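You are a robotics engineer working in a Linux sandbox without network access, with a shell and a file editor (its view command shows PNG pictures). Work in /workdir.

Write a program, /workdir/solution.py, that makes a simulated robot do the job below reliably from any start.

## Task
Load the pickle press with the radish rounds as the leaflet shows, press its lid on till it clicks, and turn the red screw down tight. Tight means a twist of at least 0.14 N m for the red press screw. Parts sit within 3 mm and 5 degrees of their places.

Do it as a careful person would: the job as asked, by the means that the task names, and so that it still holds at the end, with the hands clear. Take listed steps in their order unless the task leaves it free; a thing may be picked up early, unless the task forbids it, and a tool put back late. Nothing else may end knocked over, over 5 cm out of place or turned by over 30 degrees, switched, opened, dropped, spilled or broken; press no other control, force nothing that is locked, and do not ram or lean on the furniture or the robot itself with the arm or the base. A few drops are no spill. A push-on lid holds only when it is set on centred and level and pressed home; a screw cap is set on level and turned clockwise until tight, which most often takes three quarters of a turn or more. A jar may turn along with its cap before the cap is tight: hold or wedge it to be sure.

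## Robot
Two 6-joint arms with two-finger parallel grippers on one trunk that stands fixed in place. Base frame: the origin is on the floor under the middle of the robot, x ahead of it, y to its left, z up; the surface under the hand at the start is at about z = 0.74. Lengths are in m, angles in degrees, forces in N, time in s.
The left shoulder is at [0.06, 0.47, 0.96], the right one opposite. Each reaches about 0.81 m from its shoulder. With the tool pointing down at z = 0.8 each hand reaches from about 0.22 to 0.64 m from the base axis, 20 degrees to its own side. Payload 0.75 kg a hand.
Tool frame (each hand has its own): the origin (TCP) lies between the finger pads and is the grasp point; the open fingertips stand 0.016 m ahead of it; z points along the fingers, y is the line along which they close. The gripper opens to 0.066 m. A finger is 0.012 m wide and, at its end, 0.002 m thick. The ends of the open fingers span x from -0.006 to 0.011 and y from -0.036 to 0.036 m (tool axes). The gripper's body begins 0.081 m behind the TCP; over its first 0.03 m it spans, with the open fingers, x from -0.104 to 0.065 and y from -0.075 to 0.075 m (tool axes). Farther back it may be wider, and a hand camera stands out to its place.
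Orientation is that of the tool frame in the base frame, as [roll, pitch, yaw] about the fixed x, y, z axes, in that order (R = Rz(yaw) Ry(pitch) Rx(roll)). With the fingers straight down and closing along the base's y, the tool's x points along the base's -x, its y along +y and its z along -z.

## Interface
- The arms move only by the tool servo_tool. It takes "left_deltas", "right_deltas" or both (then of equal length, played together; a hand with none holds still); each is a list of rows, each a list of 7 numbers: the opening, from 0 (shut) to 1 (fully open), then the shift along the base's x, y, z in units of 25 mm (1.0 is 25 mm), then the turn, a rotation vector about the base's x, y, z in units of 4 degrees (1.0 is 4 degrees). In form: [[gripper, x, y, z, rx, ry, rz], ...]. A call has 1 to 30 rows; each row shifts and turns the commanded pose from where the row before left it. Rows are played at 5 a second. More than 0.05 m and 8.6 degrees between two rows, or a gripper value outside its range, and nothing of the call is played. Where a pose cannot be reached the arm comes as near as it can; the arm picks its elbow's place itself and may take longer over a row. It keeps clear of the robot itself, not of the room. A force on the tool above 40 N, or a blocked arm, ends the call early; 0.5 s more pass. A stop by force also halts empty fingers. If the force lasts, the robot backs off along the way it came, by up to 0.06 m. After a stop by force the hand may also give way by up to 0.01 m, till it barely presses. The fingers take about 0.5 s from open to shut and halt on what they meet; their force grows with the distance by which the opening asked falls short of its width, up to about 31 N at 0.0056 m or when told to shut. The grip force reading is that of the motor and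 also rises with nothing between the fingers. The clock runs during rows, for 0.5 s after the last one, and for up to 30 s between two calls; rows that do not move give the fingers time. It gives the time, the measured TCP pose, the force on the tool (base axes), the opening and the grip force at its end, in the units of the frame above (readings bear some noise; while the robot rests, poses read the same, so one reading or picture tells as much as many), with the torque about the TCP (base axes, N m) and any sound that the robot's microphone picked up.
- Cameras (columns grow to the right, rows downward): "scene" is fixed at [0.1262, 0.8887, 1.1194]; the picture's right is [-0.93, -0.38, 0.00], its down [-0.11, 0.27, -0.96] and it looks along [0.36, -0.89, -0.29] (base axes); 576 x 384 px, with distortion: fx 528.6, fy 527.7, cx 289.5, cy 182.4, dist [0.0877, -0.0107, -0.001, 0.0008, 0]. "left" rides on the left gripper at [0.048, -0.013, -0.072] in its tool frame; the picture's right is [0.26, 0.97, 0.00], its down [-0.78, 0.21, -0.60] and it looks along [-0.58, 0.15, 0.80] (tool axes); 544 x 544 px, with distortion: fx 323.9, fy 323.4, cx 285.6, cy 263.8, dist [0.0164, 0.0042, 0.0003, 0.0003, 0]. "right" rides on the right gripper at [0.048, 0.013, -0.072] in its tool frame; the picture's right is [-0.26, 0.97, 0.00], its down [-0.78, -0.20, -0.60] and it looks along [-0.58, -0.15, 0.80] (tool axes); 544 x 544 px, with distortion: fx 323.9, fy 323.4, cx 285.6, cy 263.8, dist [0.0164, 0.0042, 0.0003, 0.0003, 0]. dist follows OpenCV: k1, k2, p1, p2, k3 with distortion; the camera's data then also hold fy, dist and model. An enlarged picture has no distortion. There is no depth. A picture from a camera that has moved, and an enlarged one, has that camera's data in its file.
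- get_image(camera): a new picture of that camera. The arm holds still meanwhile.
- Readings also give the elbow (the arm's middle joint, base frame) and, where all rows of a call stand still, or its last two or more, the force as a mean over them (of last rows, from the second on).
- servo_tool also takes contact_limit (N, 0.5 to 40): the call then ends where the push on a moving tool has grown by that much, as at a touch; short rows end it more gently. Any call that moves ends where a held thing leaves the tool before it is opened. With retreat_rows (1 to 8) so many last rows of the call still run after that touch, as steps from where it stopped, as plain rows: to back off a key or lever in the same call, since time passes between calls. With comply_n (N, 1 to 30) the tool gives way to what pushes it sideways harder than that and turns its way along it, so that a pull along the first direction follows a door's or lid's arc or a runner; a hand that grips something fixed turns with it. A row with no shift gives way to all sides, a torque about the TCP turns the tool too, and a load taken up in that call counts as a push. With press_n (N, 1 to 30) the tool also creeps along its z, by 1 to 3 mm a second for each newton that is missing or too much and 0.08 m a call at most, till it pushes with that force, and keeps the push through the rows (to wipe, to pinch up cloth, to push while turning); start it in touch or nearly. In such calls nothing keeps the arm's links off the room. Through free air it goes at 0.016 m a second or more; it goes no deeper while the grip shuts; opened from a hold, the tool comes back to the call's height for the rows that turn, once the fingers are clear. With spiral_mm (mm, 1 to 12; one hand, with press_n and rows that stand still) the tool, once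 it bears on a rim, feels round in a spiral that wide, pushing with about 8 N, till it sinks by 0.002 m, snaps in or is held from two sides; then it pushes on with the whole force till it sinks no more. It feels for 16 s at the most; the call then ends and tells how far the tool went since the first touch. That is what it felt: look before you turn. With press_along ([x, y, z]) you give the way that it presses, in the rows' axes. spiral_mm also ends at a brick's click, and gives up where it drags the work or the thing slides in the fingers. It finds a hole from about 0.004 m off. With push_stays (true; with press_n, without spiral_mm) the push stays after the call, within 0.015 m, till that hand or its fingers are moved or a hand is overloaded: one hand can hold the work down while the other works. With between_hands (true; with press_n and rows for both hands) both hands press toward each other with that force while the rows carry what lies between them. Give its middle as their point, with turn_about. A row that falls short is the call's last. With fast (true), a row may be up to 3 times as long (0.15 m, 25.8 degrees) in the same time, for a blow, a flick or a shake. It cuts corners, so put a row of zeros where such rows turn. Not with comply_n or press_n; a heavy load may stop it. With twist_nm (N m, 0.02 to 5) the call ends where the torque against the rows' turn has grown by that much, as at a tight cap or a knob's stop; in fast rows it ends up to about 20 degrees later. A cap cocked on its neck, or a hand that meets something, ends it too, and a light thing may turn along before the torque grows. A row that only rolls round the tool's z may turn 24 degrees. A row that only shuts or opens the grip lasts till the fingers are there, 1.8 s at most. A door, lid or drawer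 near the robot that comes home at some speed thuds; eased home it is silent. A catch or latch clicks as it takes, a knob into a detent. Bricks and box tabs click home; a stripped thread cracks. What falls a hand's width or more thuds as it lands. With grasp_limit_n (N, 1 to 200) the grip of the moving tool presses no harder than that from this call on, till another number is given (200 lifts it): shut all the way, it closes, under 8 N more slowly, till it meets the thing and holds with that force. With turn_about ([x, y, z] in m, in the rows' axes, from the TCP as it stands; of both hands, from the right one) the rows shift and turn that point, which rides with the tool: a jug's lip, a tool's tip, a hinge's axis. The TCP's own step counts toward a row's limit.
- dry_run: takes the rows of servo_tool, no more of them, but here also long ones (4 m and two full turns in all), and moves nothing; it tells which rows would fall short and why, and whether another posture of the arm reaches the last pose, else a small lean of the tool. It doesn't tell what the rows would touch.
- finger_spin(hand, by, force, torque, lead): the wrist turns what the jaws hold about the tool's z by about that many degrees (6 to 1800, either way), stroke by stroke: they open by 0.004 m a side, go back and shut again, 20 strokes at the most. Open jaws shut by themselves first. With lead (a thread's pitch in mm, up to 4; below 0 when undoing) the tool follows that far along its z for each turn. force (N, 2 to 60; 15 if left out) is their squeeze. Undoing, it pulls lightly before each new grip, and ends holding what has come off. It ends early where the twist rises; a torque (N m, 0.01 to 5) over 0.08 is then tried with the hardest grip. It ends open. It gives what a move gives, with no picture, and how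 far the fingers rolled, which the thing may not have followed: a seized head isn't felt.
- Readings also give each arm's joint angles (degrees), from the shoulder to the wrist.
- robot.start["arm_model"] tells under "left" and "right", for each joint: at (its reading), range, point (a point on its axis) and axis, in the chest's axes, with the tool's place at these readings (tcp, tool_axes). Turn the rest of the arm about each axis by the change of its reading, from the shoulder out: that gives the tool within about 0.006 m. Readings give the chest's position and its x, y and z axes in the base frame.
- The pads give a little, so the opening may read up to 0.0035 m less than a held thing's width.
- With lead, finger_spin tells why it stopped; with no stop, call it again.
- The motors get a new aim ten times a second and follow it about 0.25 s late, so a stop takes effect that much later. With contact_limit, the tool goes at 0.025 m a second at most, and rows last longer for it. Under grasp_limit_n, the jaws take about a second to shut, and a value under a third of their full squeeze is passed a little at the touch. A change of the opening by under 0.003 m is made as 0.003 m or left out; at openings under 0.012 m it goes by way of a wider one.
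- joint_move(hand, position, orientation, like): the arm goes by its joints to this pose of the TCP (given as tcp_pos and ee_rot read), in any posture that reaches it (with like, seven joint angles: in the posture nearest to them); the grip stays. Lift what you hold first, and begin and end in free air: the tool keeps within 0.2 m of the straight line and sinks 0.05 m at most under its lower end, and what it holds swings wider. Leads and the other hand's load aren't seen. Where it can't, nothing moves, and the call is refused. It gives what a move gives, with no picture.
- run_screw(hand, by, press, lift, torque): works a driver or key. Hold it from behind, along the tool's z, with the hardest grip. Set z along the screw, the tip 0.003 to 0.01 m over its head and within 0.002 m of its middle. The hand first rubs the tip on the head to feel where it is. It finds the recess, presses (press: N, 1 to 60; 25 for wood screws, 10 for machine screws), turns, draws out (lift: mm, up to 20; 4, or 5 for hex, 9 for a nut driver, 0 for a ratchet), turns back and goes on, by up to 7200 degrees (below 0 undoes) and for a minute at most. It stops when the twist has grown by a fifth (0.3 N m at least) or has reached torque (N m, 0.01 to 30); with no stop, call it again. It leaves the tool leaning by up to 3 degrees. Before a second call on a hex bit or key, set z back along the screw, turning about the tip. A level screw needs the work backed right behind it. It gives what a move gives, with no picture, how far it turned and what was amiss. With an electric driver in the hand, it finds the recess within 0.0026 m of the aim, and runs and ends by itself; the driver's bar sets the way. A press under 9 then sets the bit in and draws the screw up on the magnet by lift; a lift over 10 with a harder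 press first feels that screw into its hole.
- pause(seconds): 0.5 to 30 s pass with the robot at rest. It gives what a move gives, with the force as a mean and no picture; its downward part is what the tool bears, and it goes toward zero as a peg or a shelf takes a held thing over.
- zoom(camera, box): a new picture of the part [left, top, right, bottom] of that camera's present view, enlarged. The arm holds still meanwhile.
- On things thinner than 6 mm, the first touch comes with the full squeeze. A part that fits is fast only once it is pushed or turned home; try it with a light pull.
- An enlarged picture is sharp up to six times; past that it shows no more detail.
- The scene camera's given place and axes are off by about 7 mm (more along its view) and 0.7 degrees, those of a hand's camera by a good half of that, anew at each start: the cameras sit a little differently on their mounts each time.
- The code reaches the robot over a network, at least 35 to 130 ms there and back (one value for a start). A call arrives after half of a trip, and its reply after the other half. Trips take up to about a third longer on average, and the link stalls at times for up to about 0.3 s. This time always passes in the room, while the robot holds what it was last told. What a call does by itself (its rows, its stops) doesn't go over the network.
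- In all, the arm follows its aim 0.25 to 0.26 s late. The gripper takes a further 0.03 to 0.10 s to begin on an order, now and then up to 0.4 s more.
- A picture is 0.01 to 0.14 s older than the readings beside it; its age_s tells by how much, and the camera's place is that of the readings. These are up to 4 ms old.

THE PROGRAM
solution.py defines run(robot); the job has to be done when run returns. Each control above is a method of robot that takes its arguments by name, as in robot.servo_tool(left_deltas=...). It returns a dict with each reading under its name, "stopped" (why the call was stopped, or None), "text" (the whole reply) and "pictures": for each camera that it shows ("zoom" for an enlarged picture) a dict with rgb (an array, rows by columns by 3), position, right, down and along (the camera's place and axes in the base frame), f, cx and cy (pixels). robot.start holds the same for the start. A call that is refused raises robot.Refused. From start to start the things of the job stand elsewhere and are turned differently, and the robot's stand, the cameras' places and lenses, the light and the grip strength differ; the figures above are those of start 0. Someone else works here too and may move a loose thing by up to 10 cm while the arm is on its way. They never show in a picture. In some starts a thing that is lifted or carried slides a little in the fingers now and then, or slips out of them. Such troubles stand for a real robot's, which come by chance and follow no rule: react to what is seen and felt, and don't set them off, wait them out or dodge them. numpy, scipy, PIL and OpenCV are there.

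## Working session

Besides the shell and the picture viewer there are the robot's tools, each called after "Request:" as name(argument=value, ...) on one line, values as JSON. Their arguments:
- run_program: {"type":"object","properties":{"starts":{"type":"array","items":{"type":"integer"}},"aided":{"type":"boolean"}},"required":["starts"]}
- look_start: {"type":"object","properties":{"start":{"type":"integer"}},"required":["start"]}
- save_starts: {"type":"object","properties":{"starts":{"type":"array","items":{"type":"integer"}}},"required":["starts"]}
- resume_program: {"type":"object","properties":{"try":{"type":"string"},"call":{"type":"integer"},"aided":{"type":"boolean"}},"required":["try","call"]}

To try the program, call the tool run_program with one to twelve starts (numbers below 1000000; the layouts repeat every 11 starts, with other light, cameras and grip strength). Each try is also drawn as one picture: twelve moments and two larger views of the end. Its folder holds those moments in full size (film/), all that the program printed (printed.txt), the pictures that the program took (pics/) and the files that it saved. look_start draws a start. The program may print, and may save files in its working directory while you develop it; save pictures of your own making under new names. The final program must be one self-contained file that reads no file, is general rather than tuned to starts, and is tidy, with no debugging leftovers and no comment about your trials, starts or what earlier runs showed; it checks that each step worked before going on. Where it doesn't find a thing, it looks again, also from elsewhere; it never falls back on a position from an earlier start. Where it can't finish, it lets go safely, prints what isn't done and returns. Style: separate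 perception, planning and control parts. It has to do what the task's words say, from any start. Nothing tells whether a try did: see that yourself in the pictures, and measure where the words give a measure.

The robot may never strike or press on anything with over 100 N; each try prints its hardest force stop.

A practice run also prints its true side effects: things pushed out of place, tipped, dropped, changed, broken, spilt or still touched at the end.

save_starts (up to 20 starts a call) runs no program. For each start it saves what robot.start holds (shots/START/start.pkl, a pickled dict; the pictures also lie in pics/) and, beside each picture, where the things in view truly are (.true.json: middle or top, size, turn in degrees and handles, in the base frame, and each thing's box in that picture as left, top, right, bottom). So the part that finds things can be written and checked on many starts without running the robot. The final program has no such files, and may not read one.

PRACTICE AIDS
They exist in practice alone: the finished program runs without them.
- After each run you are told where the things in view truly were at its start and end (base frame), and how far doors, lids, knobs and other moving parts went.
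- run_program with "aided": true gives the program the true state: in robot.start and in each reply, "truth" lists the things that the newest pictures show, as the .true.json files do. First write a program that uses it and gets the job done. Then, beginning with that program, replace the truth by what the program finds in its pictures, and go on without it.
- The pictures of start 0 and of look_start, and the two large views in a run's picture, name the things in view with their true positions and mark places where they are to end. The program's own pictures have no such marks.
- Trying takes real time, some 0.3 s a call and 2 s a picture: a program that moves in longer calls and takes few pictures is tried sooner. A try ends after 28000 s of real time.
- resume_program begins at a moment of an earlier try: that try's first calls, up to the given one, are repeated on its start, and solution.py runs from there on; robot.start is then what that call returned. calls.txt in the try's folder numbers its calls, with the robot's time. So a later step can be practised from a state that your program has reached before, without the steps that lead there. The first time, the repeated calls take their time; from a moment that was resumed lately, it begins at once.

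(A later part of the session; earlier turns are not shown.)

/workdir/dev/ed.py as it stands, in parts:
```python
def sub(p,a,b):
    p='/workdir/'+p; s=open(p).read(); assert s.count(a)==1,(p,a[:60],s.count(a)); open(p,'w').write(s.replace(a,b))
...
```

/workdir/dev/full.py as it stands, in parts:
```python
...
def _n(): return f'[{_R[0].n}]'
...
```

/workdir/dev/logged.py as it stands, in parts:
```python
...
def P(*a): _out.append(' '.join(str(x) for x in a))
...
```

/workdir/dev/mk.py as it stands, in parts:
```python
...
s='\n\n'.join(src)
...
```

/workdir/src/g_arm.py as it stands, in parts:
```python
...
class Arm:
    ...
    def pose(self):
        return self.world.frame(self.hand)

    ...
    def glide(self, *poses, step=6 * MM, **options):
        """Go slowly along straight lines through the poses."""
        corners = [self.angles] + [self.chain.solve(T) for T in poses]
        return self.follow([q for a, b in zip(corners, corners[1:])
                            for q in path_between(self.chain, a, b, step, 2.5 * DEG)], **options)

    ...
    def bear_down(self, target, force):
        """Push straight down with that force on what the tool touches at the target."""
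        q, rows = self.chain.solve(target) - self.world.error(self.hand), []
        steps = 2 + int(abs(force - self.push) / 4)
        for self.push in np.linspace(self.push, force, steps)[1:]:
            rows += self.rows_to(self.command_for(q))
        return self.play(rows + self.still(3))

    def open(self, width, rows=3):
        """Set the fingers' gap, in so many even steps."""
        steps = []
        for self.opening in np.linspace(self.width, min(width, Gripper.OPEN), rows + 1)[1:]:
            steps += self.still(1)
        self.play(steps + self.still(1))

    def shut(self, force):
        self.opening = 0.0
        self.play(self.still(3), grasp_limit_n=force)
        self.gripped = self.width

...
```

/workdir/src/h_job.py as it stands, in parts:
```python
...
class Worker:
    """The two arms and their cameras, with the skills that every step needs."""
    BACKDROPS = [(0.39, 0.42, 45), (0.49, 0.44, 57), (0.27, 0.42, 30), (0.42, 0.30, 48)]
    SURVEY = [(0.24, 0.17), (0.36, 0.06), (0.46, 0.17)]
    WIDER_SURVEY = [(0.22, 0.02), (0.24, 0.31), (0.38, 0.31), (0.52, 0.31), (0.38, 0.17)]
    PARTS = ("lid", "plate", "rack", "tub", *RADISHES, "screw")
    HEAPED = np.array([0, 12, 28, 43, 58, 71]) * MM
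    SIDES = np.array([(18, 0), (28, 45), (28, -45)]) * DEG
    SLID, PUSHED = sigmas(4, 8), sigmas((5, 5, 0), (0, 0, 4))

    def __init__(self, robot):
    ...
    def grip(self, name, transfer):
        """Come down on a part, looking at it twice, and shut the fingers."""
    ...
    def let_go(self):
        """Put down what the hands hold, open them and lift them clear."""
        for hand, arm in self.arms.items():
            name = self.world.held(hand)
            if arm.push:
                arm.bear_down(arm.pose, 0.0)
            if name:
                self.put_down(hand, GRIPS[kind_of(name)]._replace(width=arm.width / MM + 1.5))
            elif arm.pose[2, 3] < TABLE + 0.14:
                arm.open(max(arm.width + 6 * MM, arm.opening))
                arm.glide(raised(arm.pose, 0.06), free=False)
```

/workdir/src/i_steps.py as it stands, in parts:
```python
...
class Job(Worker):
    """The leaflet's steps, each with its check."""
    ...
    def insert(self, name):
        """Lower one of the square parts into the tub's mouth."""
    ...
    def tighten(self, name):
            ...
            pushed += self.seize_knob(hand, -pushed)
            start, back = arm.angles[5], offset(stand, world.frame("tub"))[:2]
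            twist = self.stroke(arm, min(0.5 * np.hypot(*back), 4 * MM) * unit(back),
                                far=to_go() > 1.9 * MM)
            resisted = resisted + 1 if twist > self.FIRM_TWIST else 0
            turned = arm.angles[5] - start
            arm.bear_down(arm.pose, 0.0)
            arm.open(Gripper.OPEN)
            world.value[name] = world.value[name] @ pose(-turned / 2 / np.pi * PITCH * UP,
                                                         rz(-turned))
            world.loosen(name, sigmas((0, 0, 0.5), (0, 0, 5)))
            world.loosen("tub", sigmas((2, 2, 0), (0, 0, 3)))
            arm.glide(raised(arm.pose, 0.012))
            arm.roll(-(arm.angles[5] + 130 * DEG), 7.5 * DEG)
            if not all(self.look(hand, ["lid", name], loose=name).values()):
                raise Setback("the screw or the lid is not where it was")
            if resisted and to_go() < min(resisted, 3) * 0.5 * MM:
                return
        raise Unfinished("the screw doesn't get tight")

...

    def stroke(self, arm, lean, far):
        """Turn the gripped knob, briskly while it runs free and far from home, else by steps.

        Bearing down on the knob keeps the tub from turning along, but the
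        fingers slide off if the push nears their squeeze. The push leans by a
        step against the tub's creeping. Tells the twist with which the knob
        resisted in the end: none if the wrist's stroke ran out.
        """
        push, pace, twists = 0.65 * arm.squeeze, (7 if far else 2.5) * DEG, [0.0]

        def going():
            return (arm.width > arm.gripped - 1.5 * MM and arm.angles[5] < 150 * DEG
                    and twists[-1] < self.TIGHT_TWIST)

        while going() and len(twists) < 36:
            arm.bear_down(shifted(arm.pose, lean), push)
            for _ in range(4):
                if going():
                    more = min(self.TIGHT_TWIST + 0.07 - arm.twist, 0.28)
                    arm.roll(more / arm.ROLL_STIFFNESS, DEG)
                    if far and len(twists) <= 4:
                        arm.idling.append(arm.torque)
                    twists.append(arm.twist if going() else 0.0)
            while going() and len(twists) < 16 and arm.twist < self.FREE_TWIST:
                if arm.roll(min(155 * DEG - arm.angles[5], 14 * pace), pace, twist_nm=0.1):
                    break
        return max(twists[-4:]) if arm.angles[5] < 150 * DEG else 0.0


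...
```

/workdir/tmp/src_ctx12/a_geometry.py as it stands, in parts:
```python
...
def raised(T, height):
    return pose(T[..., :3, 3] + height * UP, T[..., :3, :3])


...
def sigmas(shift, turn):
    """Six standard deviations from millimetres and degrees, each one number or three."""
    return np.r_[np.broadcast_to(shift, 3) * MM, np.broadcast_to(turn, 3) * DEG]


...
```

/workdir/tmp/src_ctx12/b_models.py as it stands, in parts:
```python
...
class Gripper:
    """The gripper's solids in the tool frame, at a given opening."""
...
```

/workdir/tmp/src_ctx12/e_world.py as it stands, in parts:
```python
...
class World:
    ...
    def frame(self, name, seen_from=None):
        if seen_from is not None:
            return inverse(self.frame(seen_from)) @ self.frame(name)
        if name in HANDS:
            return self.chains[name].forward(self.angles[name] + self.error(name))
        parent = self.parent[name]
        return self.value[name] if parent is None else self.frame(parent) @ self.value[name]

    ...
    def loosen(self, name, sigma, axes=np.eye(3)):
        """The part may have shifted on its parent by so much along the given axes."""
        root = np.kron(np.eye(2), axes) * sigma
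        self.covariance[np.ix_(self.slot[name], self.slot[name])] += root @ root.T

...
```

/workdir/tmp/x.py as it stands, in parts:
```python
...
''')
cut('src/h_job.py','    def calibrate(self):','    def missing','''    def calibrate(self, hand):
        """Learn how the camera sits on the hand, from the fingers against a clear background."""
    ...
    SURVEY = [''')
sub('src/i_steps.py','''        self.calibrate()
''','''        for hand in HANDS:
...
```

```bash
cd /workdir && cat src/ee_eyes.py src/e_world.py
```

```text
# ----------------------------------------------------------------------------
# Perception, part 4: looking
# ----------------------------------------------------------------------------
class View:
    """One picture of a hand's camera, and what the world learns from it."""
    # The kinds of part of which less outline need show: glare and shade take much of it.
    SHARES = {"screw": 0.55, "radish": 0.55, "plate": 0.5}

    def __init__(self, world, hand, picture):
        self.world, self.hand, self.picture = world, hand, picture
        self.camera, self.angles = camera_of(hand), world.angles[hand]
        picture.cover(self.hands())

    def without_parts(self):
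        """The picture with the parts covered, and the camera's pose as it is known by now."""
        world = self.world
        camera = (world.chains[self.hand].forward(self.angles + world.value[self.hand, "offset"])
                  @ world.value[self.camera])
        for part in world.parts():
            self.picture.cover(carry(inverse(camera) @ world.frame(part), SHAPES[part].triangles))
        return self.picture, camera

    def hands(self):
        """The grippers' triangles in the camera's frame."""
        return np.concatenate([carry(self.world.frame(hand, self.camera),
                                     Gripper(self.world.width[hand]).screens(hand != self.hand))
                               for hand in HANDS])

    def screens(self, name):
        """All that may hide the part."""
        return np.concatenate([self.hands()] + [
            carry(self.world.frame(part, self.camera), SHAPES[part].triangles)
            for part in self.world.parts() if part != name])

    def accept(self, name, fit):
        """Take in a fit, but trust it no further than the model's edges are exact."""
        points = fit.outline.points
        middle = points.mean(0)
        distance, radius = np.linalg.norm(middle), np.linalg.norm(points.std(0)) + MM
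        edge = 0.08 * MM + 0.25 * distance / self.picture.focal[0]
        root = np.zeros((6, 7))
        root[:3, :3] = edge * np.eye(3)
        root[:3, 6] = 0.8 * edge * middle / radius
        root[3:, 3:6] = edge / radius * np.eye(3)
        damping = np.linalg.inv(np.eye(6) + fit.information @ root @ root.T)
        self.world.measure(name, self.camera, fit.T, damping @ fit.information, damping @ fit.pull)

    def fingers(self):
        """The fit of the hand's own fingers."""
        return Fit(self.picture, Gripper(self.world.width[self.hand]).fingers(),
                   self.world.frame(self.hand, self.camera),
                   self.world.spread(self.hand, self.camera), np.zeros((0, 3, 3)))

    def fit(self, name, covariance):
        return Fit(self.picture, SHAPES[name], self.world.frame(name, self.camera),
                   covariance, self.screens(name))

    def track(self, name):
        """True if the part is seen, False if it is missed, None if this view can't tell."""
        fit = self.fit(name, self.world.spread(name, self.camera))
        if fit.expected < 16:
            return None
        if fit.share < self.SHARES.get(kind_of(name), 0.66) or fit.surprise > 30:
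            return False
        self.accept(name, fit)
        return True

    def variants(self, name):
        """How else the part may lie: swung in the fingers; the screw also tipped and rolled."""
        T, parent = self.world.value[name], self.world.parent[name]
        poses = [T]
        if parent in HANDS:
            pivot = pose(Gripper.TIP - 6 * MM * UP)
            poses = pivot @ pose(rotation=ry(np.arange(-90, 91, 15) * DEG)) @ inverse(pivot) @ T
        elif name == "screw" and parent is None:
            tips = [rot(turn * DEG * unit(np.cross(T[2, :3], UP))) for turn in (0, 21, -21)]
            poses = T @ KNOB @ pose(rotation=np.array(tips)) @ inverse(KNOB)
        rolls = (0, 20, -20) if name == "screw" else (0,)
        return [P @ pose(rotation=rz(roll * DEG)) for P in poses for roll in rolls]

    def retrack(self, name, sigma):
        """Track a part; if it is missed, allow that it has shifted by so much, and swung."""
        world, seen = self.world, self.track(name)
        if seen is False:
            before = world.value[name], world.covariance.copy()
            world.loosen(name, sigma)
            seen = name != "screw" and self.track(name)
            if not seen:
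                spread, options = world.spread(name, self.camera), []
                for world.value[name] in self.variants(name):
                    options.append((self.fit(name, spread).score, world.value[name]))
                world.value[name] = max(options, key=lambda option: option[0])[1]
                seen = self.track(name)
            if not seen:
                world.value[name], world.covariance = before
        return seen

    def find(self, name, levels=(0.0,)):
        """Search the picture for a part whose place is not known, and take its best match."""
        ways = [(kind_of(name), level) for level in levels]
        if name in RADISHES and len(levels) > 1:
            ways += [("upset radish", level) for level in levels[:3]]
        matches = [match for match in (self.match(name, *way) for way in ways) if match]
        if matches:
            fit, T, sigma = max(matches, key=lambda match: match[0].score)
            self.world.set(name, T, sigma * [20, 20, 1, 1, 1, 5])
            self.accept(name, fit)
        return bool(matches)

    def match(self, name, kind, level):
        """The first convincing fit of the part at that level; high up, only at the tub."""
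        world = self.world
        for place, yaw, _ in spots(self.picture, world.frame(self.camera), kind, level):
            if self.known(name, carry(inverse(world.frame(self.camera)),
                                      [*place, TABLE + level + 22 * MM])):
                continue
            if level > 30 * MM and "tub" in world.value and np.linalg.norm(
                    world.frame("tub")[:2, 3] - place) > 120 * MM:
                continue
            tries = []
            for T, sigma in resting_poses(kind, place, yaw, level):
                world.set(name, T, sigma)
                ray = unit(world.frame(name, self.camera)[:3, 3])
                information = np.linalg.inv(world.spread(name, self.camera))
                information[:3, :3] += (np.eye(3) - np.outer(ray, ray)) / (8 * MM) ** 2
                tries.append((self.fit(name, np.linalg.inv(information)), T, sigma))
            world.forget(name)
            least = max(fit.score for fit, _, _ in tries) - 3
            for match in sorted(tries, key=lambda match: -match[0].score):
                if match[0].score >= least and self.convinced(name, match[0]):
                    return match
        return None

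    def known(self, name, point):
        """Whether another part of this kind is known to lie in the line of sight of the point."""
        middles = [carry(self.world.frame(part, self.camera), 16 * MM * UP)
                   for part in self.world.parts() if kind_of(part) == kind_of(name)]
        return any(np.linalg.norm(np.cross(middle, unit(point))) < 18 * MM for middle in middles)

    def through_wall(self, points):
        """Whether points in the camera's frame lie on both sides of the tub's wall."""
        points = carry(self.world.frame(self.camera, "tub"), points)
        out = np.abs(points[points[:, 2] < RIM - 8 * MM, :2]).max(1) - INSIDE
        return (out < -4 * MM).any() and (out > 8 * MM).any()

    def convinced(self, name, fit):
        """Whether most of the part is in the open, and has its outline and its colour.

        A radish round that doesn't show its pink top must be green.
        """
        if fit.share < 0.8 or fit.count < 20 or fit.surprise > 22:
            return False
        points = carry(fit.T, SHAPES[name].points)
        if (self.picture.shows(points) & ~behind(points, self.hands())).mean() < 0.7:
            return False
        if self.known(name, points.mean(0)) or (
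                "tub" in self.world.value and self.through_wall(points)):
            return False
        if name in RADISHES and fit.T[:3, 2] @ unit(fit.T[:3, 3]) > -0.2:
            red, green, blue = self.picture.colour_at(self.picture.project(points.mean(0)[None]))[0]
            return green > max(0.98 * red, 1.1 * blue)
        if name not in PURITY:
            return True
        outline, (colour, mix, least) = fit.outline, PURITY[name]
        own = outline.signed & (SHAPES[name].colours[outline.index] == colour)
        rgb = self.picture.colour_at((outline.pixels - 2.5 * outline.normals)[own])
        return own.any() and np.median(rgb @ mix / rgb.sum(1)) > least


class Eyes:
    """Takes the pictures."""

    def __init__(self, robot, world):
        self.robot, self.world, self.mounts = robot, world, {}
        self.latest = collections.deque(maxlen=12)
        for hand in HANDS:
            self.mounts[hand] = (inverse(stated_pose(robot.start, hand))
                                 @ Picture(robot.start["pictures"][hand]).stated)
            world.set(camera_of(hand), self.mounts[hand], sigmas(4.5, 0.35), hand)
        self.lenses = {hand: Picture(robot.start["pictures"][hand]) for hand in HANDS}

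    def view(self, hand, around=None):
        """A new picture, enlarged round a part if one is named."""
        box = None if around is None else self.box(hand, around)
        if box is None:
            picture = Picture(self.robot.get_image(camera=hand)["pictures"][hand])
        else:
            picture = Picture(self.robot.zoom(camera=hand, box=box)["pictures"]["zoom"])
        self.world.moved(hand, self.world.chains[hand].solve(
            picture.stated @ inverse(self.mounts[hand])))
        self.latest.append(View(self.world, hand, picture))
        return self.latest[-1]

    def clutter(self):
        """Points on the other things that stand on the table, from the latest pictures."""
        return relief([view.without_parts() for view in self.latest])

    def box(self, hand, name):
        """The square round a part in the camera's whole picture, if it is worth enlarging."""
        lens = self.lenses[hand]
        pixels = lens.project(carry(self.world.frame(name, camera_of(hand)), SHAPES[name].points))
        half = max(0.55 * np.ptp(pixels, axis=0).max() + 14, 48)
        if half > 0.4 * lens.size.min():
            return None
        middle = np.clip((pixels.min(0) + pixels.max(0)) / 2, half, lens.size - half)
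        return [int(v) for v in np.r_[middle - half, middle + half]]
# ----------------------------------------------------------------------------
# Perception, part 3: the estimate of where everything is
# ----------------------------------------------------------------------------
class World:
    """A Kalman filter over the parts' poses, the cameras' mounts and the joints' errors.

    Each frame is kept relative to its parent: the room (None), a hand or the
    tub. A hand's frame follows from its joints' readings, their lasting offsets
    and their play, which is new after each move.
    """
    PLAY = np.array([0.07, 0.08, 0.10, 0.12, 0.12, 0.20]) * DEG

    def __init__(self, chains):
        self.chains = chains
        self.value, self.slot, self.parent, self.angles, self.width = {}, {}, {}, {}, {}
        self.covariance = np.zeros((0, 0))
        for hand in HANDS:
            self.angles[hand] = np.zeros(6)
            self.set((hand, "offset"), np.zeros(6), np.full(6, 2.2 * DEG))
            self.set((hand, "play"), np.zeros(6), self.PLAY)

    def set(self, key, value, sigma, parent=None):
        """Start a frame afresh, unrelated to all else."""
        if key not in self.slot:
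            self.slot[key] = len(self.covariance) + np.arange(6)
            self.covariance = np.pad(self.covariance, (0, 6))
        slot = self.slot[key]
        self.covariance[slot], self.covariance[:, slot] = 0, 0
        self.covariance[slot, slot] = np.square(sigma)
        self.value[key], self.parent[key] = value, parent

    def forget(self, name):
        for child in [key for key, parent in self.parent.items() if parent == name]:
            self.forget(child)
        del self.value[name], self.parent[name]

    def parts(self):
        return [name for name in SHAPES if name in self.value]

    def lidded(self):
        return self.parent.get("lid") == "tub"

    def uncovered(self):
        """The parts that are worth looking at: not the tub and its load once the lid is on."""
        return [name for name in self.parts() if name in ("lid", "screw") or not self.lidded()]

    def upset(self, name):
        return tilt_of(self.frame(name)) > 50 * DEG

    def held(self, hand):
        return next((name for name in self.parts() if self.parent[name] == hand), None)

    def error(self, hand):
        """What must be added to a hand's joint readings."""
        return self.value[hand, "offset"] + self.value[hand, "play"]

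    def frame(self, name, seen_from=None):
        if seen_from is not None:
            return inverse(self.frame(seen_from)) @ self.frame(name)
        if name in HANDS:
            return self.chains[name].forward(self.angles[name] + self.error(name))
        parent = self.parent[name]
        return self.value[name] if parent is None else self.frame(parent) @ self.value[name]

    def _keys(self, name):
        if name is None:
            return []
        if name in HANDS:
            return [(name, "offset"), (name, "play")]
        return [name] + self._keys(self.parent[name])

    def _stepped(self, key, step):
        value = self.value[key]
        return value + step if value.ndim == 1 else nudged(value, step)

    def _slopes(self, name, seen_from):
        """How the relative pose changes with the state."""
        here = self.frame(name, seen_from)
        slopes = np.zeros((6, len(self.covariance)))
        for key in set(self._keys(name)) ^ set(self._keys(seen_from)):
            value = self.value[key]
            for column, step in zip(self.slot[key], 1e-6 * np.eye(6)):
                self.value[key] = self._stepped(key, step)
                slopes[:, column] = offset(self.frame(name, seen_from), here) / 1e-6
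                self.value[key] = value
        return slopes

    def spread(self, name, seen_from=None):
        """Covariance of the relative pose."""
        slopes = self._slopes(name, seen_from)
        return slopes @ self.covariance @ slopes.T

    def moved(self, hand, angles):
        """Take new joint readings: the farther a joint went, the less its old play counts."""
        kept = np.exp(-np.maximum(np.abs(angles - self.angles[hand]) - 0.03 * DEG, 0) / (3 * DEG))
        slot = self.slot[hand, "play"]
        self.covariance[slot] *= kept[:, None]
        self.covariance[:, slot] *= kept
        self.covariance[slot, slot] += (1 - kept ** 2) * self.PLAY ** 2
        self.value[hand, "play"] = kept * self.value[hand, "play"]
        self.angles[hand] = angles

    def loosen(self, name, sigma, axes=np.eye(3)):
        """The part may have shifted on its parent by so much along the given axes."""
        root = np.kron(np.eye(2), axes) * sigma
        self.covariance[np.ix_(self.slot[name], self.slot[name])] += root @ root.T

    def attach(self, name, parent):
        """From now on the part moves with that parent."""
        slot, slopes = self.slot[name], self._slopes(name, parent)
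        self.value[name], self.parent[name] = self.frame(name, parent), parent
        self.covariance[slot] = slopes @ self.covariance
        self.covariance[:, slot] = self.covariance @ slopes.T

    def measure(self, name, seen_from, T, information, pull=np.zeros(6)):
        """Take in normal equations for the relative pose, set up at T."""
        start, step = dict(self.value), np.zeros(len(self.covariance))
        for _ in range(2):
            slopes = self._slopes(name, seen_from)
            miss = offset(self.frame(name, seen_from), T) - slopes @ step
            cross = self.covariance @ slopes.T
            gain = cross @ np.linalg.inv(np.eye(6) + information @ slopes @ cross)
            step = gain @ (pull - information @ miss)
            self.value = dict(start)
            self.value = {key: self._stepped(key, step[self.slot[key]]) for key in start}
        self.covariance -= gain @ information @ cross.T
        self.covariance = (self.covariance + self.covariance.T) / 2
```

```bash
cd /workdir && grep -n "KNOB" src/*.py | head -20 && cat dev/ed.py && cat dev/res.sh && cat dev/show.sh && cat src/c_vision.py
```

```text
src/b_models.py:17:KNOB = pose(7.6 * MM * UP)
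src/d_search.py:103:        return [(T @ inverse(KNOB), sigmas((6, 6, 4), (4, 4, 12))) for T in knobs]
src/ee_eyes.py:77:            poses = T @ KNOB @ pose(rotation=np.array(tips)) @ inverse(KNOB)
src/f_plan.py:64:        return np.tile(KNOB @ pose(rotation=rot(angle * place[2, :3])) @ inverse(KNOB),
def sub(p,a,b):
    p='/workdir/'+p; s=open(p).read(); assert s.count(a)==1,(p,a[:60],s.count(a)); open(p,'w').write(s.replace(a,b))
def cut(p,a,b,new):
    p='/workdir/'+p; s=open(p).read(); i=s.index(a); j=s.index(b,i) if b else len(s); open(p,'w').write(s[:i]+new+s[j:])
#!/bin/bash
# usage: res.sh run_folder mark first_step_index
cd /workdir; (cat dev/full.py; echo "experiment=lambda R:resume(R,$3)") > tmp/e.py; python3 dev/mk.py tmp/e.py "$1" "$2"
#!/bin/bash
grep -v "sees\|follows True\|rests True\|  bear\|  took" /workdir/runs/$1/out.txt | cut -c1-${2:-150} | awk '/  step/{printf "%s/%s ",$2,$3; next}{print}'
# ----------------------------------------------------------------------------
# Perception, part 1: fitting a shape to a picture
# ----------------------------------------------------------------------------
# For each colour, the mix of red, green and blue that rises on entering it.
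CONTRAST = {"teal": (-1.0, 0.5, 0.5), "yellow": (-0.5, 1.4, -0.9), "white": (-0.2, 0.1, 0.8),
            "clear": (-1.3, 0.0, 1.3), "green": (-0.9, 1.6, -0.7), "pink": (0.5, -1.0, 0.3),
            "red": (0.9, -1.1, 0.0), "dark": (-0.4, -0.4, -0.3), "any": (0.6, 0.6, 0.6)}


class Picture:
    """A picture and its lens. Points are given in the camera's own frame."""

    def __init__(self, data):
        self.rgb = np.asarray(data["rgb"])
        self.smooth = cv2.GaussianBlur(self.rgb.astype(np.float32), (0, 0), 0.9)
        self.size = np.array(self.rgb.shape[1::-1])
        self.focal = np.array([data["f"], data.get("fy", data["f"])], float)
        self.centre = np.array([data["cx"], data["cy"]], float) - 0.5
        self.dist = np.array(data.get("dist", np.zeros(5)), float)
        axes = np.array([data["right"], data["down"], data["along"]], float).T
        self.stated = pose(data["position"], Rotation.from_matrix(axes).as_matrix())
        self.open = np.pad(np.ones(self.size[::-1] - 12, np.uint8), 6)

    def cover(self, triangles):
        """Mark the pixels behind these triangles, and a rim round them, as not open."""
        for corners in self.project(triangles[(triangles[..., 2] > 0.004).all(1)]):
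            corners = np.rint(corners).astype(np.int32)
            cv2.fillConvexPoly(self.open, corners, 0)
            cv2.polylines(self.open, [corners], True, 0, 14)

    def project(self, points):
        flat = np.clip(points[..., :2] / np.maximum(points[..., 2:], 1e-3), -2, 2)
        x, y = flat[..., 0], flat[..., 1]
        k1, k2, p1, p2, k3 = self.dist
        r2 = x * x + y * y
        gain = 1 + r2 * (k1 + r2 * (k2 + r2 * k3))
        bent = np.stack([x * gain + 2 * p1 * x * y + p2 * (r2 + 2 * x * x),
                         y * gain + 2 * p2 * x * y + p1 * (r2 + 2 * y * y)], -1)
        return bent * self.focal + self.centre

    def rays(self, pixels):
        matrix = np.eye(3)
        matrix[[0, 1], [0, 1]], matrix[:2, 2] = self.focal, self.centre
        flat = cv2.undistortPoints(np.array(pixels, float).reshape(-1, 1, 2), matrix, self.dist)
        return np.c_[flat[:, 0], np.ones(len(flat))]

    def shows(self, points, margin=4):
        pixels = self.project(points)
        return ((points[..., 2] > 0.02) & (pixels > margin).all(-1)
                & (pixels < self.size - 1 - margin).all(-1))

    def colour_at(self, pixels):
        grid = pixels.astype(np.float32).reshape(len(pixels), -1, 2)
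        values = cv2.remap(self.smooth, grid, None, cv2.INTER_LINEAR,
                           borderMode=cv2.BORDER_REPLICATE)
        return values.reshape(*pixels.shape[:-1], 3)


def behind(points, triangles, slack=0.4 * MM):
    """Which of the points lie behind a triangle, seen from the origin."""
    if not len(triangles) or not len(points):
        return np.zeros(len(points), bool)
    a, b, c = triangles.transpose(1, 0, 2)
    planes = np.stack([np.cross(b, c), np.cross(c, a), np.cross(a, b)])
    volume = np.einsum("ij,ij->i", a, planes[0])
    solid = np.abs(volume) > 1e-14
    planes = (planes[:, solid] / volume[solid, None]).astype(np.float32)
    nearer = points * (1 - slack / np.linalg.norm(points, axis=1, keepdims=True))
    weights = planes @ nearer.T.astype(np.float32)
    return ((weights.min(0) >= 0) & (weights.sum(0) > 1)).any(0)


class Outline:
    """The edge points of a shape that a picture should show, if it lies at T."""

    def __init__(self, picture, shape, T, screens):
        self.picture, self.shape, self.T = picture, shape, T
        points = carry(T, shape.points)
        eye = unit(inverse(T)[:3, 3] - shape.points)
        facing = np.c_[(shape.first * eye).sum(1), (shape.second * eye).sum(1)]
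        contour = facing.prod(1) < 0
        printed = (shape.kinds == Shape.PRINTED) & (facing[:, 0] > 0.2)
        crease = (facing.min(1) > 0.1) & ((shape.first * shape.second).sum(1) < 0.6)
        index = np.flatnonzero((contour | printed | crease) & picture.shows(points))
        cells = np.round(picture.project(points[index]) / 5).astype(int) @ [1, 1000]
        index = index[np.unique(cells * 2 + contour[index], return_index=True)[1]]

        own = carry(T, shape.triangles)
        index = index[~behind(points[index], own)]
        outward = (shape.first + shape.second)[index]
        outward[printed[index]] = np.cross(shape.tangents[index], UP)[printed[index]]
        across = unit(np.cross(points[index], shape.tangents[index] @ T[:3, :3].T))
        across *= np.sign((across * (outward @ T[:3, :3].T)).sum(1))[:, None]
        pixel = points[index, 2:] / picture.focal[0]
        keep = ~(behind(points[index] + 3 * pixel * across, screens)
                 | behind(points[index] - 3 * pixel * across, screens))
        index, across, pixel = index[keep], across[keep], pixel[keep]

        self.index, self.points = index, points[index]
        on_itself = behind(3 * (self.points + 1.5 * pixel * across), own)
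        self.signed = ((contour[index] & ~on_itself) | printed[index]) & (
            shape.colours[index] != "any")
        self.pixels = picture.project(self.points)
        along = unit(picture.project(self.points + MM * shape.tangents[index] @ T[:3, :3].T)
                     - self.pixels)
        self.normals = along[:, ::-1] * [1, -1]
        self.normals *= np.sign(((picture.project(self.points + pixel * across) - self.pixels)
                                 * self.normals).sum(1))[:, None]
        self.slopes = np.einsum("ni,nij->nj", self.normals, self._slopes(self.points))

        dots = carry(T, shape.dots)
        index = np.flatnonzero(picture.shows(dots, 10))
        for corner in oblong(2.2 * MM, 2.2 * MM):
            index = index[~behind(carry(T, shape.dots[index] + [*corner, 0]),
                                  np.concatenate([own, screens]))]
        self.dot_index, self.dots = index, dots[index]

    def _slopes(self, points):
        """Pixel motion of the points for a step of the shape's pose."""
        arms = points - self.T[:3, 3]
        motions = [np.tile(axis, (len(points), 1)) for axis in np.eye(3)]
        motions += [np.cross(axis, arms) for axis in np.eye(3)]
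        here = self.picture.project(points)
        return np.stack([(self.picture.project(points + 1e-5 * m) - here) / 1e-5
                         for m in motions], -1)

    def edges(self, reach):
        """Strength and exact offset of the picture's edges along each normal."""
        steps = np.arange(-reach - 2, reach + 3)
        line = self.pixels[:, None] + steps[:, None] * self.normals[:, None]
        along = self.normals[:, None, ::-1] * [1, -1]
        profile = sum(self.picture.colour_at(line + k * along) for k in (-1.5, 0, 1.5)) / 3
        change = (profile[:, :-2] - profile[:, 2:]) / 2
        mix = np.array([CONTRAST[c] for c in self.shape.colours[self.index]])
        rise = np.where(self.signed[:, None], np.einsum("nsc,nc->ns", change, mix),
                        np.linalg.norm(change, axis=2))
        left, middle, right = rise[:, :-2], rise[:, 1:-1], rise[:, 2:]
        peak = (middle >= left) & (middle > right) & (middle > 2.0)
        exact = steps[2:-2] + 0.5 * (right - left) / np.maximum(2 * middle - left - right, 1e-6)
        half = np.where(self.signed, 8.0, 5.0)[:, None]
        return peak * middle ** 2 / (middle ** 2 + half ** 2), np.where(peak, exact, 1e3)

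    def dot_offsets(self):
        """Offsets to the dark dots nearest their places, with slopes, as rows."""
        if not len(self.dots):
            return np.zeros(0), np.zeros((0, 6)), self.dot_index
        grid = np.stack(np.meshgrid(*[np.linspace(-7, 7, 43) * MM] * 2), -1).reshape(-1, 2)
        spots = self.dots[:, None] + grid @ self.T[:3, :2].T
        pixels = self.picture.project(spots)
        shade = self.picture.colour_at(pixels).sum(-1).reshape(-1, 43, 43)
        dip = (ndimage.gaussian_filter(shade, (0, 6, 6), mode="nearest")
               - ndimage.gaussian_filter(shade, (0, 3, 3), mode="nearest")).reshape(len(shade), -1)
        best = np.where(np.abs(grid).max(1) < 4.5 * MM, dip, -1).argmax(1)
        spread = np.linalg.norm(grid - grid[best, None], axis=2)
        shade = shade.reshape(dip.shape)
        rim = np.where((spread > 2.2 * MM) & (spread < 2.8 * MM), shade, np.inf).min(1)
        depth = np.clip(rim[:, None] - shade, 0, None) * (spread < 2.2 * MM)
        good = (depth.max(1) > 12) & (np.abs(grid[best]).max(1) < 4.2 * MM)
        found = (pixels * depth[..., None]).sum(1)[good] / depth.sum(1)[good, None]
        return ((found - self.picture.project(self.dots[good])).ravel(),
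                self._slopes(self.dots[good]).reshape(-1, 6), self.dot_index[good])


def search(outline, covariance, rng):
    """The step, among those that the covariance allows, that meets most edges."""
    spread = np.sqrt(np.einsum("ni,ij,nj->n", outline.slopes, covariance, outline.slopes))
    reach = int(np.clip(3 * np.percentile(spread, 90), 5, 90))
    strength = outline.edges(reach)[0] * np.where(outline.signed, 1, 0.3)[:, None]
    root = np.linalg.cholesky(covariance)
    slopes = outline.slopes @ root
    draws = 1.3 * rng.standard_normal((2500, 6))
    draws[0] = 0
    width = max(reach / 14, 1.2)
    for _ in range(5):
        span = np.arange(-int(3 * width), int(3 * width) + 1)
        gain = np.exp(ndimage.grey_dilation(np.log(strength + 1e-4), mode="nearest",
                                            structure=-(span[None] / width) ** 2 / 2))
        gain[:, [0, -1]] = 0
        where = np.clip(np.rint(draws @ slopes.T).astype(int) + reach, 0, 2 * reach)
        score = gain[np.arange(len(gain)), where].mean(1) - 0.004 * (draws ** 2).sum(1)
        elite = draws[np.argsort(-score)[:25]]
        scatter = np.linalg.inv(4 * np.eye(6) + slopes.T @ slopes / len(slopes) / width ** 2)
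        draws = np.concatenate([elite, np.repeat(elite, 25, 0) + rng.standard_normal((625, 6))
                                @ np.linalg.cholesky(scatter).T * 0.6])
        width = max(0.65 * width, 1.0)
    return root @ elite[0]


class Fit:
    """A shape's pose in a camera's frame, as fitted to the picture's edges.

    information and pull are the normal equations of the picture alone at T;
    share is the part of the expected outline that was really found, and
    clarity tells from 0 to 1 how well that outline stands out.
    """

    def __init__(self, picture, shape, guess, covariance, screens):
        self.T, self.share, self.clarity, self.count, self.score = guess, 0.0, 0.0, 0, -np.inf
        outline = Outline(picture, shape, guess, screens)
        self.expected = int(outline.signed.sum()) + 2 * len(outline.dots)
        if self.expected < 8 or len(outline.index) < 4:
            return
        covariance = covariance + np.diag([1e-8] * 3 + [1e-6] * 3)
        self.T = nudged(guess, search(outline, covariance, np.random.default_rng(0)))
        prior = np.linalg.inv(covariance)
        for widths in ((3.0, 2.2, 1.6), (1.6, 1.2, 1.0), (1.0, 0.9, 0.8)):
            outline = Outline(picture, shape, self.T, screens)
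            if len(outline.index) < 4:
                return
            strength, offsets = outline.edges(7)
            dots, dot_slopes, self.dot_index = outline.dot_offsets()
            slopes = np.concatenate([outline.slopes, dot_slopes])
            trust = np.r_[np.where(outline.signed, 1.0, 0.25), np.full(len(dots), 4.0)]
            rows, step = np.arange(len(offsets)), np.zeros(6)
            for width in widths:
                moved = slopes @ step
                match = strength * np.exp(-((offsets - moved[rows, None]) / width) ** 2 / 2)
                best = match.argmax(1)
                measured = np.r_[offsets[rows, best], dots]
                match = np.r_[match[rows, best],
                              1 / (1 + ((dots - moved[len(rows):]) / (2 * width)) ** 4)]
                weighted = slopes.T * (trust * match / 0.6 ** 2)
                information, pull = weighted @ slopes, weighted @ measured
                step = np.linalg.solve(information + prior, pull - prior @ offset(self.T, guess))
            self.T = nudged(self.T, step)
        self.information, self.pull = information, pull - information @ step
        self.outline, self.match, self.measured = outline, match, measured
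        sure = np.r_[outline.signed, np.ones(len(dots), bool)]
        self.expected = int(outline.signed.sum()) + 2 * len(outline.dots)
        self.count = int((match[sure] > 0.25).sum())
        self.share, self.clarity = np.array([self.count, match[sure].sum()]) / max(self.expected, 1)
        if len(outline.dots) >= 5:
            self.share = (match[len(rows):] > 0.25).sum() / (2 * len(outline.dots))
        self.score = (match > 0.25).sum() - 0.6 * len(match)
        self.surprise = offset(self.T, guess) @ prior @ offset(self.T, guess)
```

```bash
cd /workdir && export OMP_NUM_THREADS=1 && python3 - <<'E'
import sys; sys.path.insert(0,'dev')
from ed import *
sub('src/h_job.py','[(0.39, 0.42, 45), (0.49, 0.44, 57), (0.27, 0.42, 30), (0.42, 0.30, 48)]','[(0.39, 0.42, 45), (0.27, 0.42, 30), (0.42, 0.30, 48)]')
sub('src/i_steps.py','''            arm.bear_down(arm.pose, 0.0)
            arm.open(Gripper.OPEN)
            world.value[name] = world.value[name] @ pose(-turned / 2 / np.pi * PITCH * UP,
                                                         rz(-turned))
            world.loosen(name, sigmas((0, 0, 0.5), (0, 0, 5)))
            world.loosen("tub", sigmas((2, 2, 0), (0, 0, 3)))
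            arm.glide(raised(arm.pose, 0.012))
''','''            world.value[name] = world.value[name] @ pose(-turned / 2 / np.pi * PITCH * UP,
                                                         rz(-turned))
            world.loosen(name, sigmas((0, 0, 0.5), (0, 0, 5)))
            self.leave_knob(hand)
''')
sub('src/i_steps.py','''    def stroke(self, arm, lean, far):
''','''    def leave_knob(self, hand):
        """Open and lift the fingers; a knob that follows one of them is freed by a light grip."""
        world, arm = self.world, self.arms[hand]
        arm.bear_down(arm.pose, 0.0)
        arm.open(Gripper.OPEN)
        for _ in range(3):
            world.loosen("tub", sigmas((4, 4, 0), (0, 0, 3)))
            self.look(hand, ["lid"])
            if abs((world.frame("screw", hand) @ KNOB)[1, 3]) < 6 * MM:
                break
            arm.shut(self.GENTLY[0])
            arm.open(Gripper.OPEN)
        arm.glide(raised(arm.pose, 0.012))
        world.loosen("tub", sigmas((1.5, 1.5, 0), (0, 0, 2)))

    def stroke(self, arm, lean, far):
''')
E
cat >> dev/full.py <<'E'

_lk=Job.leave_knob
def _leave(s,h):
    look=s.look
    def l(*a,**k):
        r=look(*a,**k); P(_n(),'  LEAVE',r,np.round((s.world.frame('screw',h)@KNOB)[:3,3]/MM,1)); return r
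    s.look=l
    try: _lk(s,h)
    finally: del s.look
Job.leave_knob=_leave
E
python3 dev/mk.py dev/full.py && awk 'length>100{print FILENAME": "FNR": "length}' src/*.py; cat dev/logged.py; cat dev/fin.py; cat dev/mounts.py
```

```text
src/f_plan.py: 156: 101
import pickle as _pk, time as _tm, base64 as _b64, zlib as _zl, traceback as _tb
np.set_printoptions(precision=2,suppress=True,linewidth=200)
_out=[]
def P(*a): _out.append(' '.join(str(x) for x in a))
def U(T,S=None): return np.round(offset(T,np.eye(4) if S is None else S)/sigmas(1,1),1)
class Logged:
    def __init__(s,r):
        s._r=r; s.start=r.start; s.Refused=r.Refused; s.log=[]; s.n=0; s.tag=None; s.marks={}
        s.log.append(s._strip(r.start,'start',{}))
    def _strip(s,r,name,k):
        e={a:b for a,b in r.items() if a!='pictures'}; e['name']=name; e['args']=k; e['n']=s.n; e['tag']=s.tag
        e['pics']={c:{a:b for a,b in p.items() if a!='rgb'} for c,p in r.get('pictures',{}).items()}
        return e
    def __getattr__(s,name):
        f=getattr(s._r,name)
        def g(**k):
            r=f(**k); s.n+=1; s.log.append(s._strip(r,name,k))
            odd={a:b for a,b in r.items() if b is not None and not a.startswith(('left_','right_','chest')) and a not in('text','time','pictures','truth','taken') and 'joints allow' not in a and 'times; it has' not in a}
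            if odd: P(f'  [{s.n}] {name}',odd)
            return r
        return g
    def mark(s,job,label):
        st={'n':s.n,'world':{k:v for k,v in vars(job.world).items() if k!='chains'},'shoulders':{h:c.shoulder for h,c in job.world.chains.items()},
            'arms':{h:{k:v for k,v in vars(a).items() if k not in('robot','world','chain','reply')} for h,a in job.arms.items()},
            'mounts':job.eyes.mounts,'lenses':{h:{k:v for k,v in vars(l).items() if k not in('rgb','smooth','open')} for h,l in job.eyes.lenses.items()},
            'planner':{k:v for k,v in vars(job.planner).items() if k!='world'},'job':{k:v for k,v in vars(job).items() if k not in('robot','world','arms','eyes','planner')}}
        s.marks[label]=_pk.dumps(st); P(f'MARK {label} call {s.n}')
    def restore(s,cls,blob):
        st=_pk.loads(_zl.decompress(_b64.b64decode(blob))); s.n=st['n']
        def make(c,d): o=c.__new__(c); vars(o).update(d); return o
        w=make(World,st['world']); w.chains={h:make(Chain,{'shoulder':p}) for h,p in st['shoulders'].items()}
        job=s.job=make(cls,st["job"]); job.robot=s; job.world=w
        job.arms={h:make(Arm,dict(d,robot=s,world=w,chain=w.chains[h],reply=s.start)) for h,d in st['arms'].items()}
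        job.eyes=make(Eyes,dict(robot=s,world=w,latest=collections.deque(maxlen=12),mounts=st['mounts'],lenses={h:make(Picture,d) for h,d in st['lenses'].items()}))
        job.planner=make(Planner,dict(st['planner'],world=w)); return job
    def save(s):
        if getattr(s._r,'offline',False) is True: return
        _pk.dump(s.log,open('log.pkl','wb')); _pk.dump(s.marks,open('marks.pkl','wb')); open('out.txt','w').write('\n'.join(_out)+'\n')
_track=View.track
_fits=[]
def _tr(self,name):
    w=self.world; T0=w.frame(name,self.camera); f0=self.fit; got=[]
    self.fit=lambda *a:got.append(f0(*a)) or got[-1]
    r=_track(self,name); del self.fit; f=got[0]
    _fits.append((_R[0].n,self.picture,name,f,r)) if getattr(_R[0]._r,'offline',False) is True else None
    if r is not None: P(f'    [{_R[0].n}] {self.hand} sees {name}: {r} {f.count}/{f.expected} s={getattr(f,"surprise",-1):.0f}',U(f.T,T0))
    return r
View.track=_tr
_R=[None]
def run(robot):
    robot=_R[0]=Logged(robot)
    try: experiment(robot)
    except Exception:
        P(_tb.format_exc()); print(_tb.format_exc()[-400:])
    finally: robot.save()
# usage: fin.py runs...  dithered true radish misses (aided): early and late in the tightening; from tub and from rack
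exec(open('/workdir/dev/lib.py').read())
import re
for run in sys.argv[1:]:
    log=pickle.load(open(run+'/log.pkl','rb')); out=open(run+'/out.txt').read()
    m=re.findall(r'MARK tighten screw call (\d+)',out)
    if not m: print(run,'no tightening'); continue
    a=int(m[0]); rows=[]
    for e in log[a:]:
        tr=lambda n:[t for t in e.get('truth',[]) if t['name']==n]
        if not tr('pickle press tub'): continue
        t=tr('pickle press tub')[0]; c=np.array(t['centre']); y0=t['yaw'] if not rows else y0; R=rz((wrap(y0,90)+t['yaw']-y0)*DEG)[:2,:2]; row=np.full((5,2),np.nan)
        for r in tr('radish round'):
            p=(np.array(r['centre'])-c)[:2]@R/MM; row[int((p>0)@[1,2])]=p-28*np.sign(p)
        for r in tr('drain rack'): row[4]=(np.array(r['centre'])-c)[:2]@R/MM
        rows.append(row)
    rows=np.array(rows); A,B=np.nanmean(rows[:45],0),np.nanmean(rows[-55:],0)
    n=lambda v:np.linalg.norm(v,axis=-1)
    print(run[-3:],'early',np.round(n(A[:4]),1),'late',np.round(n(B[:4]),1),'from rack',np.round(n(B[:4]-B[4]),1),'shift',np.round((B-A)[:4].mean(0),1),'rack',np.round(A[4],1),np.round(B[4],1),'drags',out.count('DRAG'))
# the cameras' estimated mounts (off the stated ones) and joint offsets at the first and last marks
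exec(open('/workdir/dev/lib.py').read())
for run in sys.argv[1:]:
    M=pickle.load(open(run+'/marks.pkl','rb')); ks=list(M)
    for h in HANDS:
        o=[]
        for k in(ks[0],ks[-1]):
            st=pickle.loads(M[k]); w=st['world']; c=camera_of(h)
            o.append((offset(w['value'][c],st['mounts'][h])/sigmas(1,1),w['value'][h,'offset']/DEG,np.sqrt(np.diag(w['covariance'])[w['slot'][c]])/sigmas(1,1)))
        print(run[-3:],h[0],'mount',np.round(o[0][0],1),'change',np.round(o[1][0]-o[0][0],1),'sd',np.round(o[0][2][:3],1),'offs',np.round(o[1][1],1),'change',np.round(o[1][1]-o[0][1],1))
```

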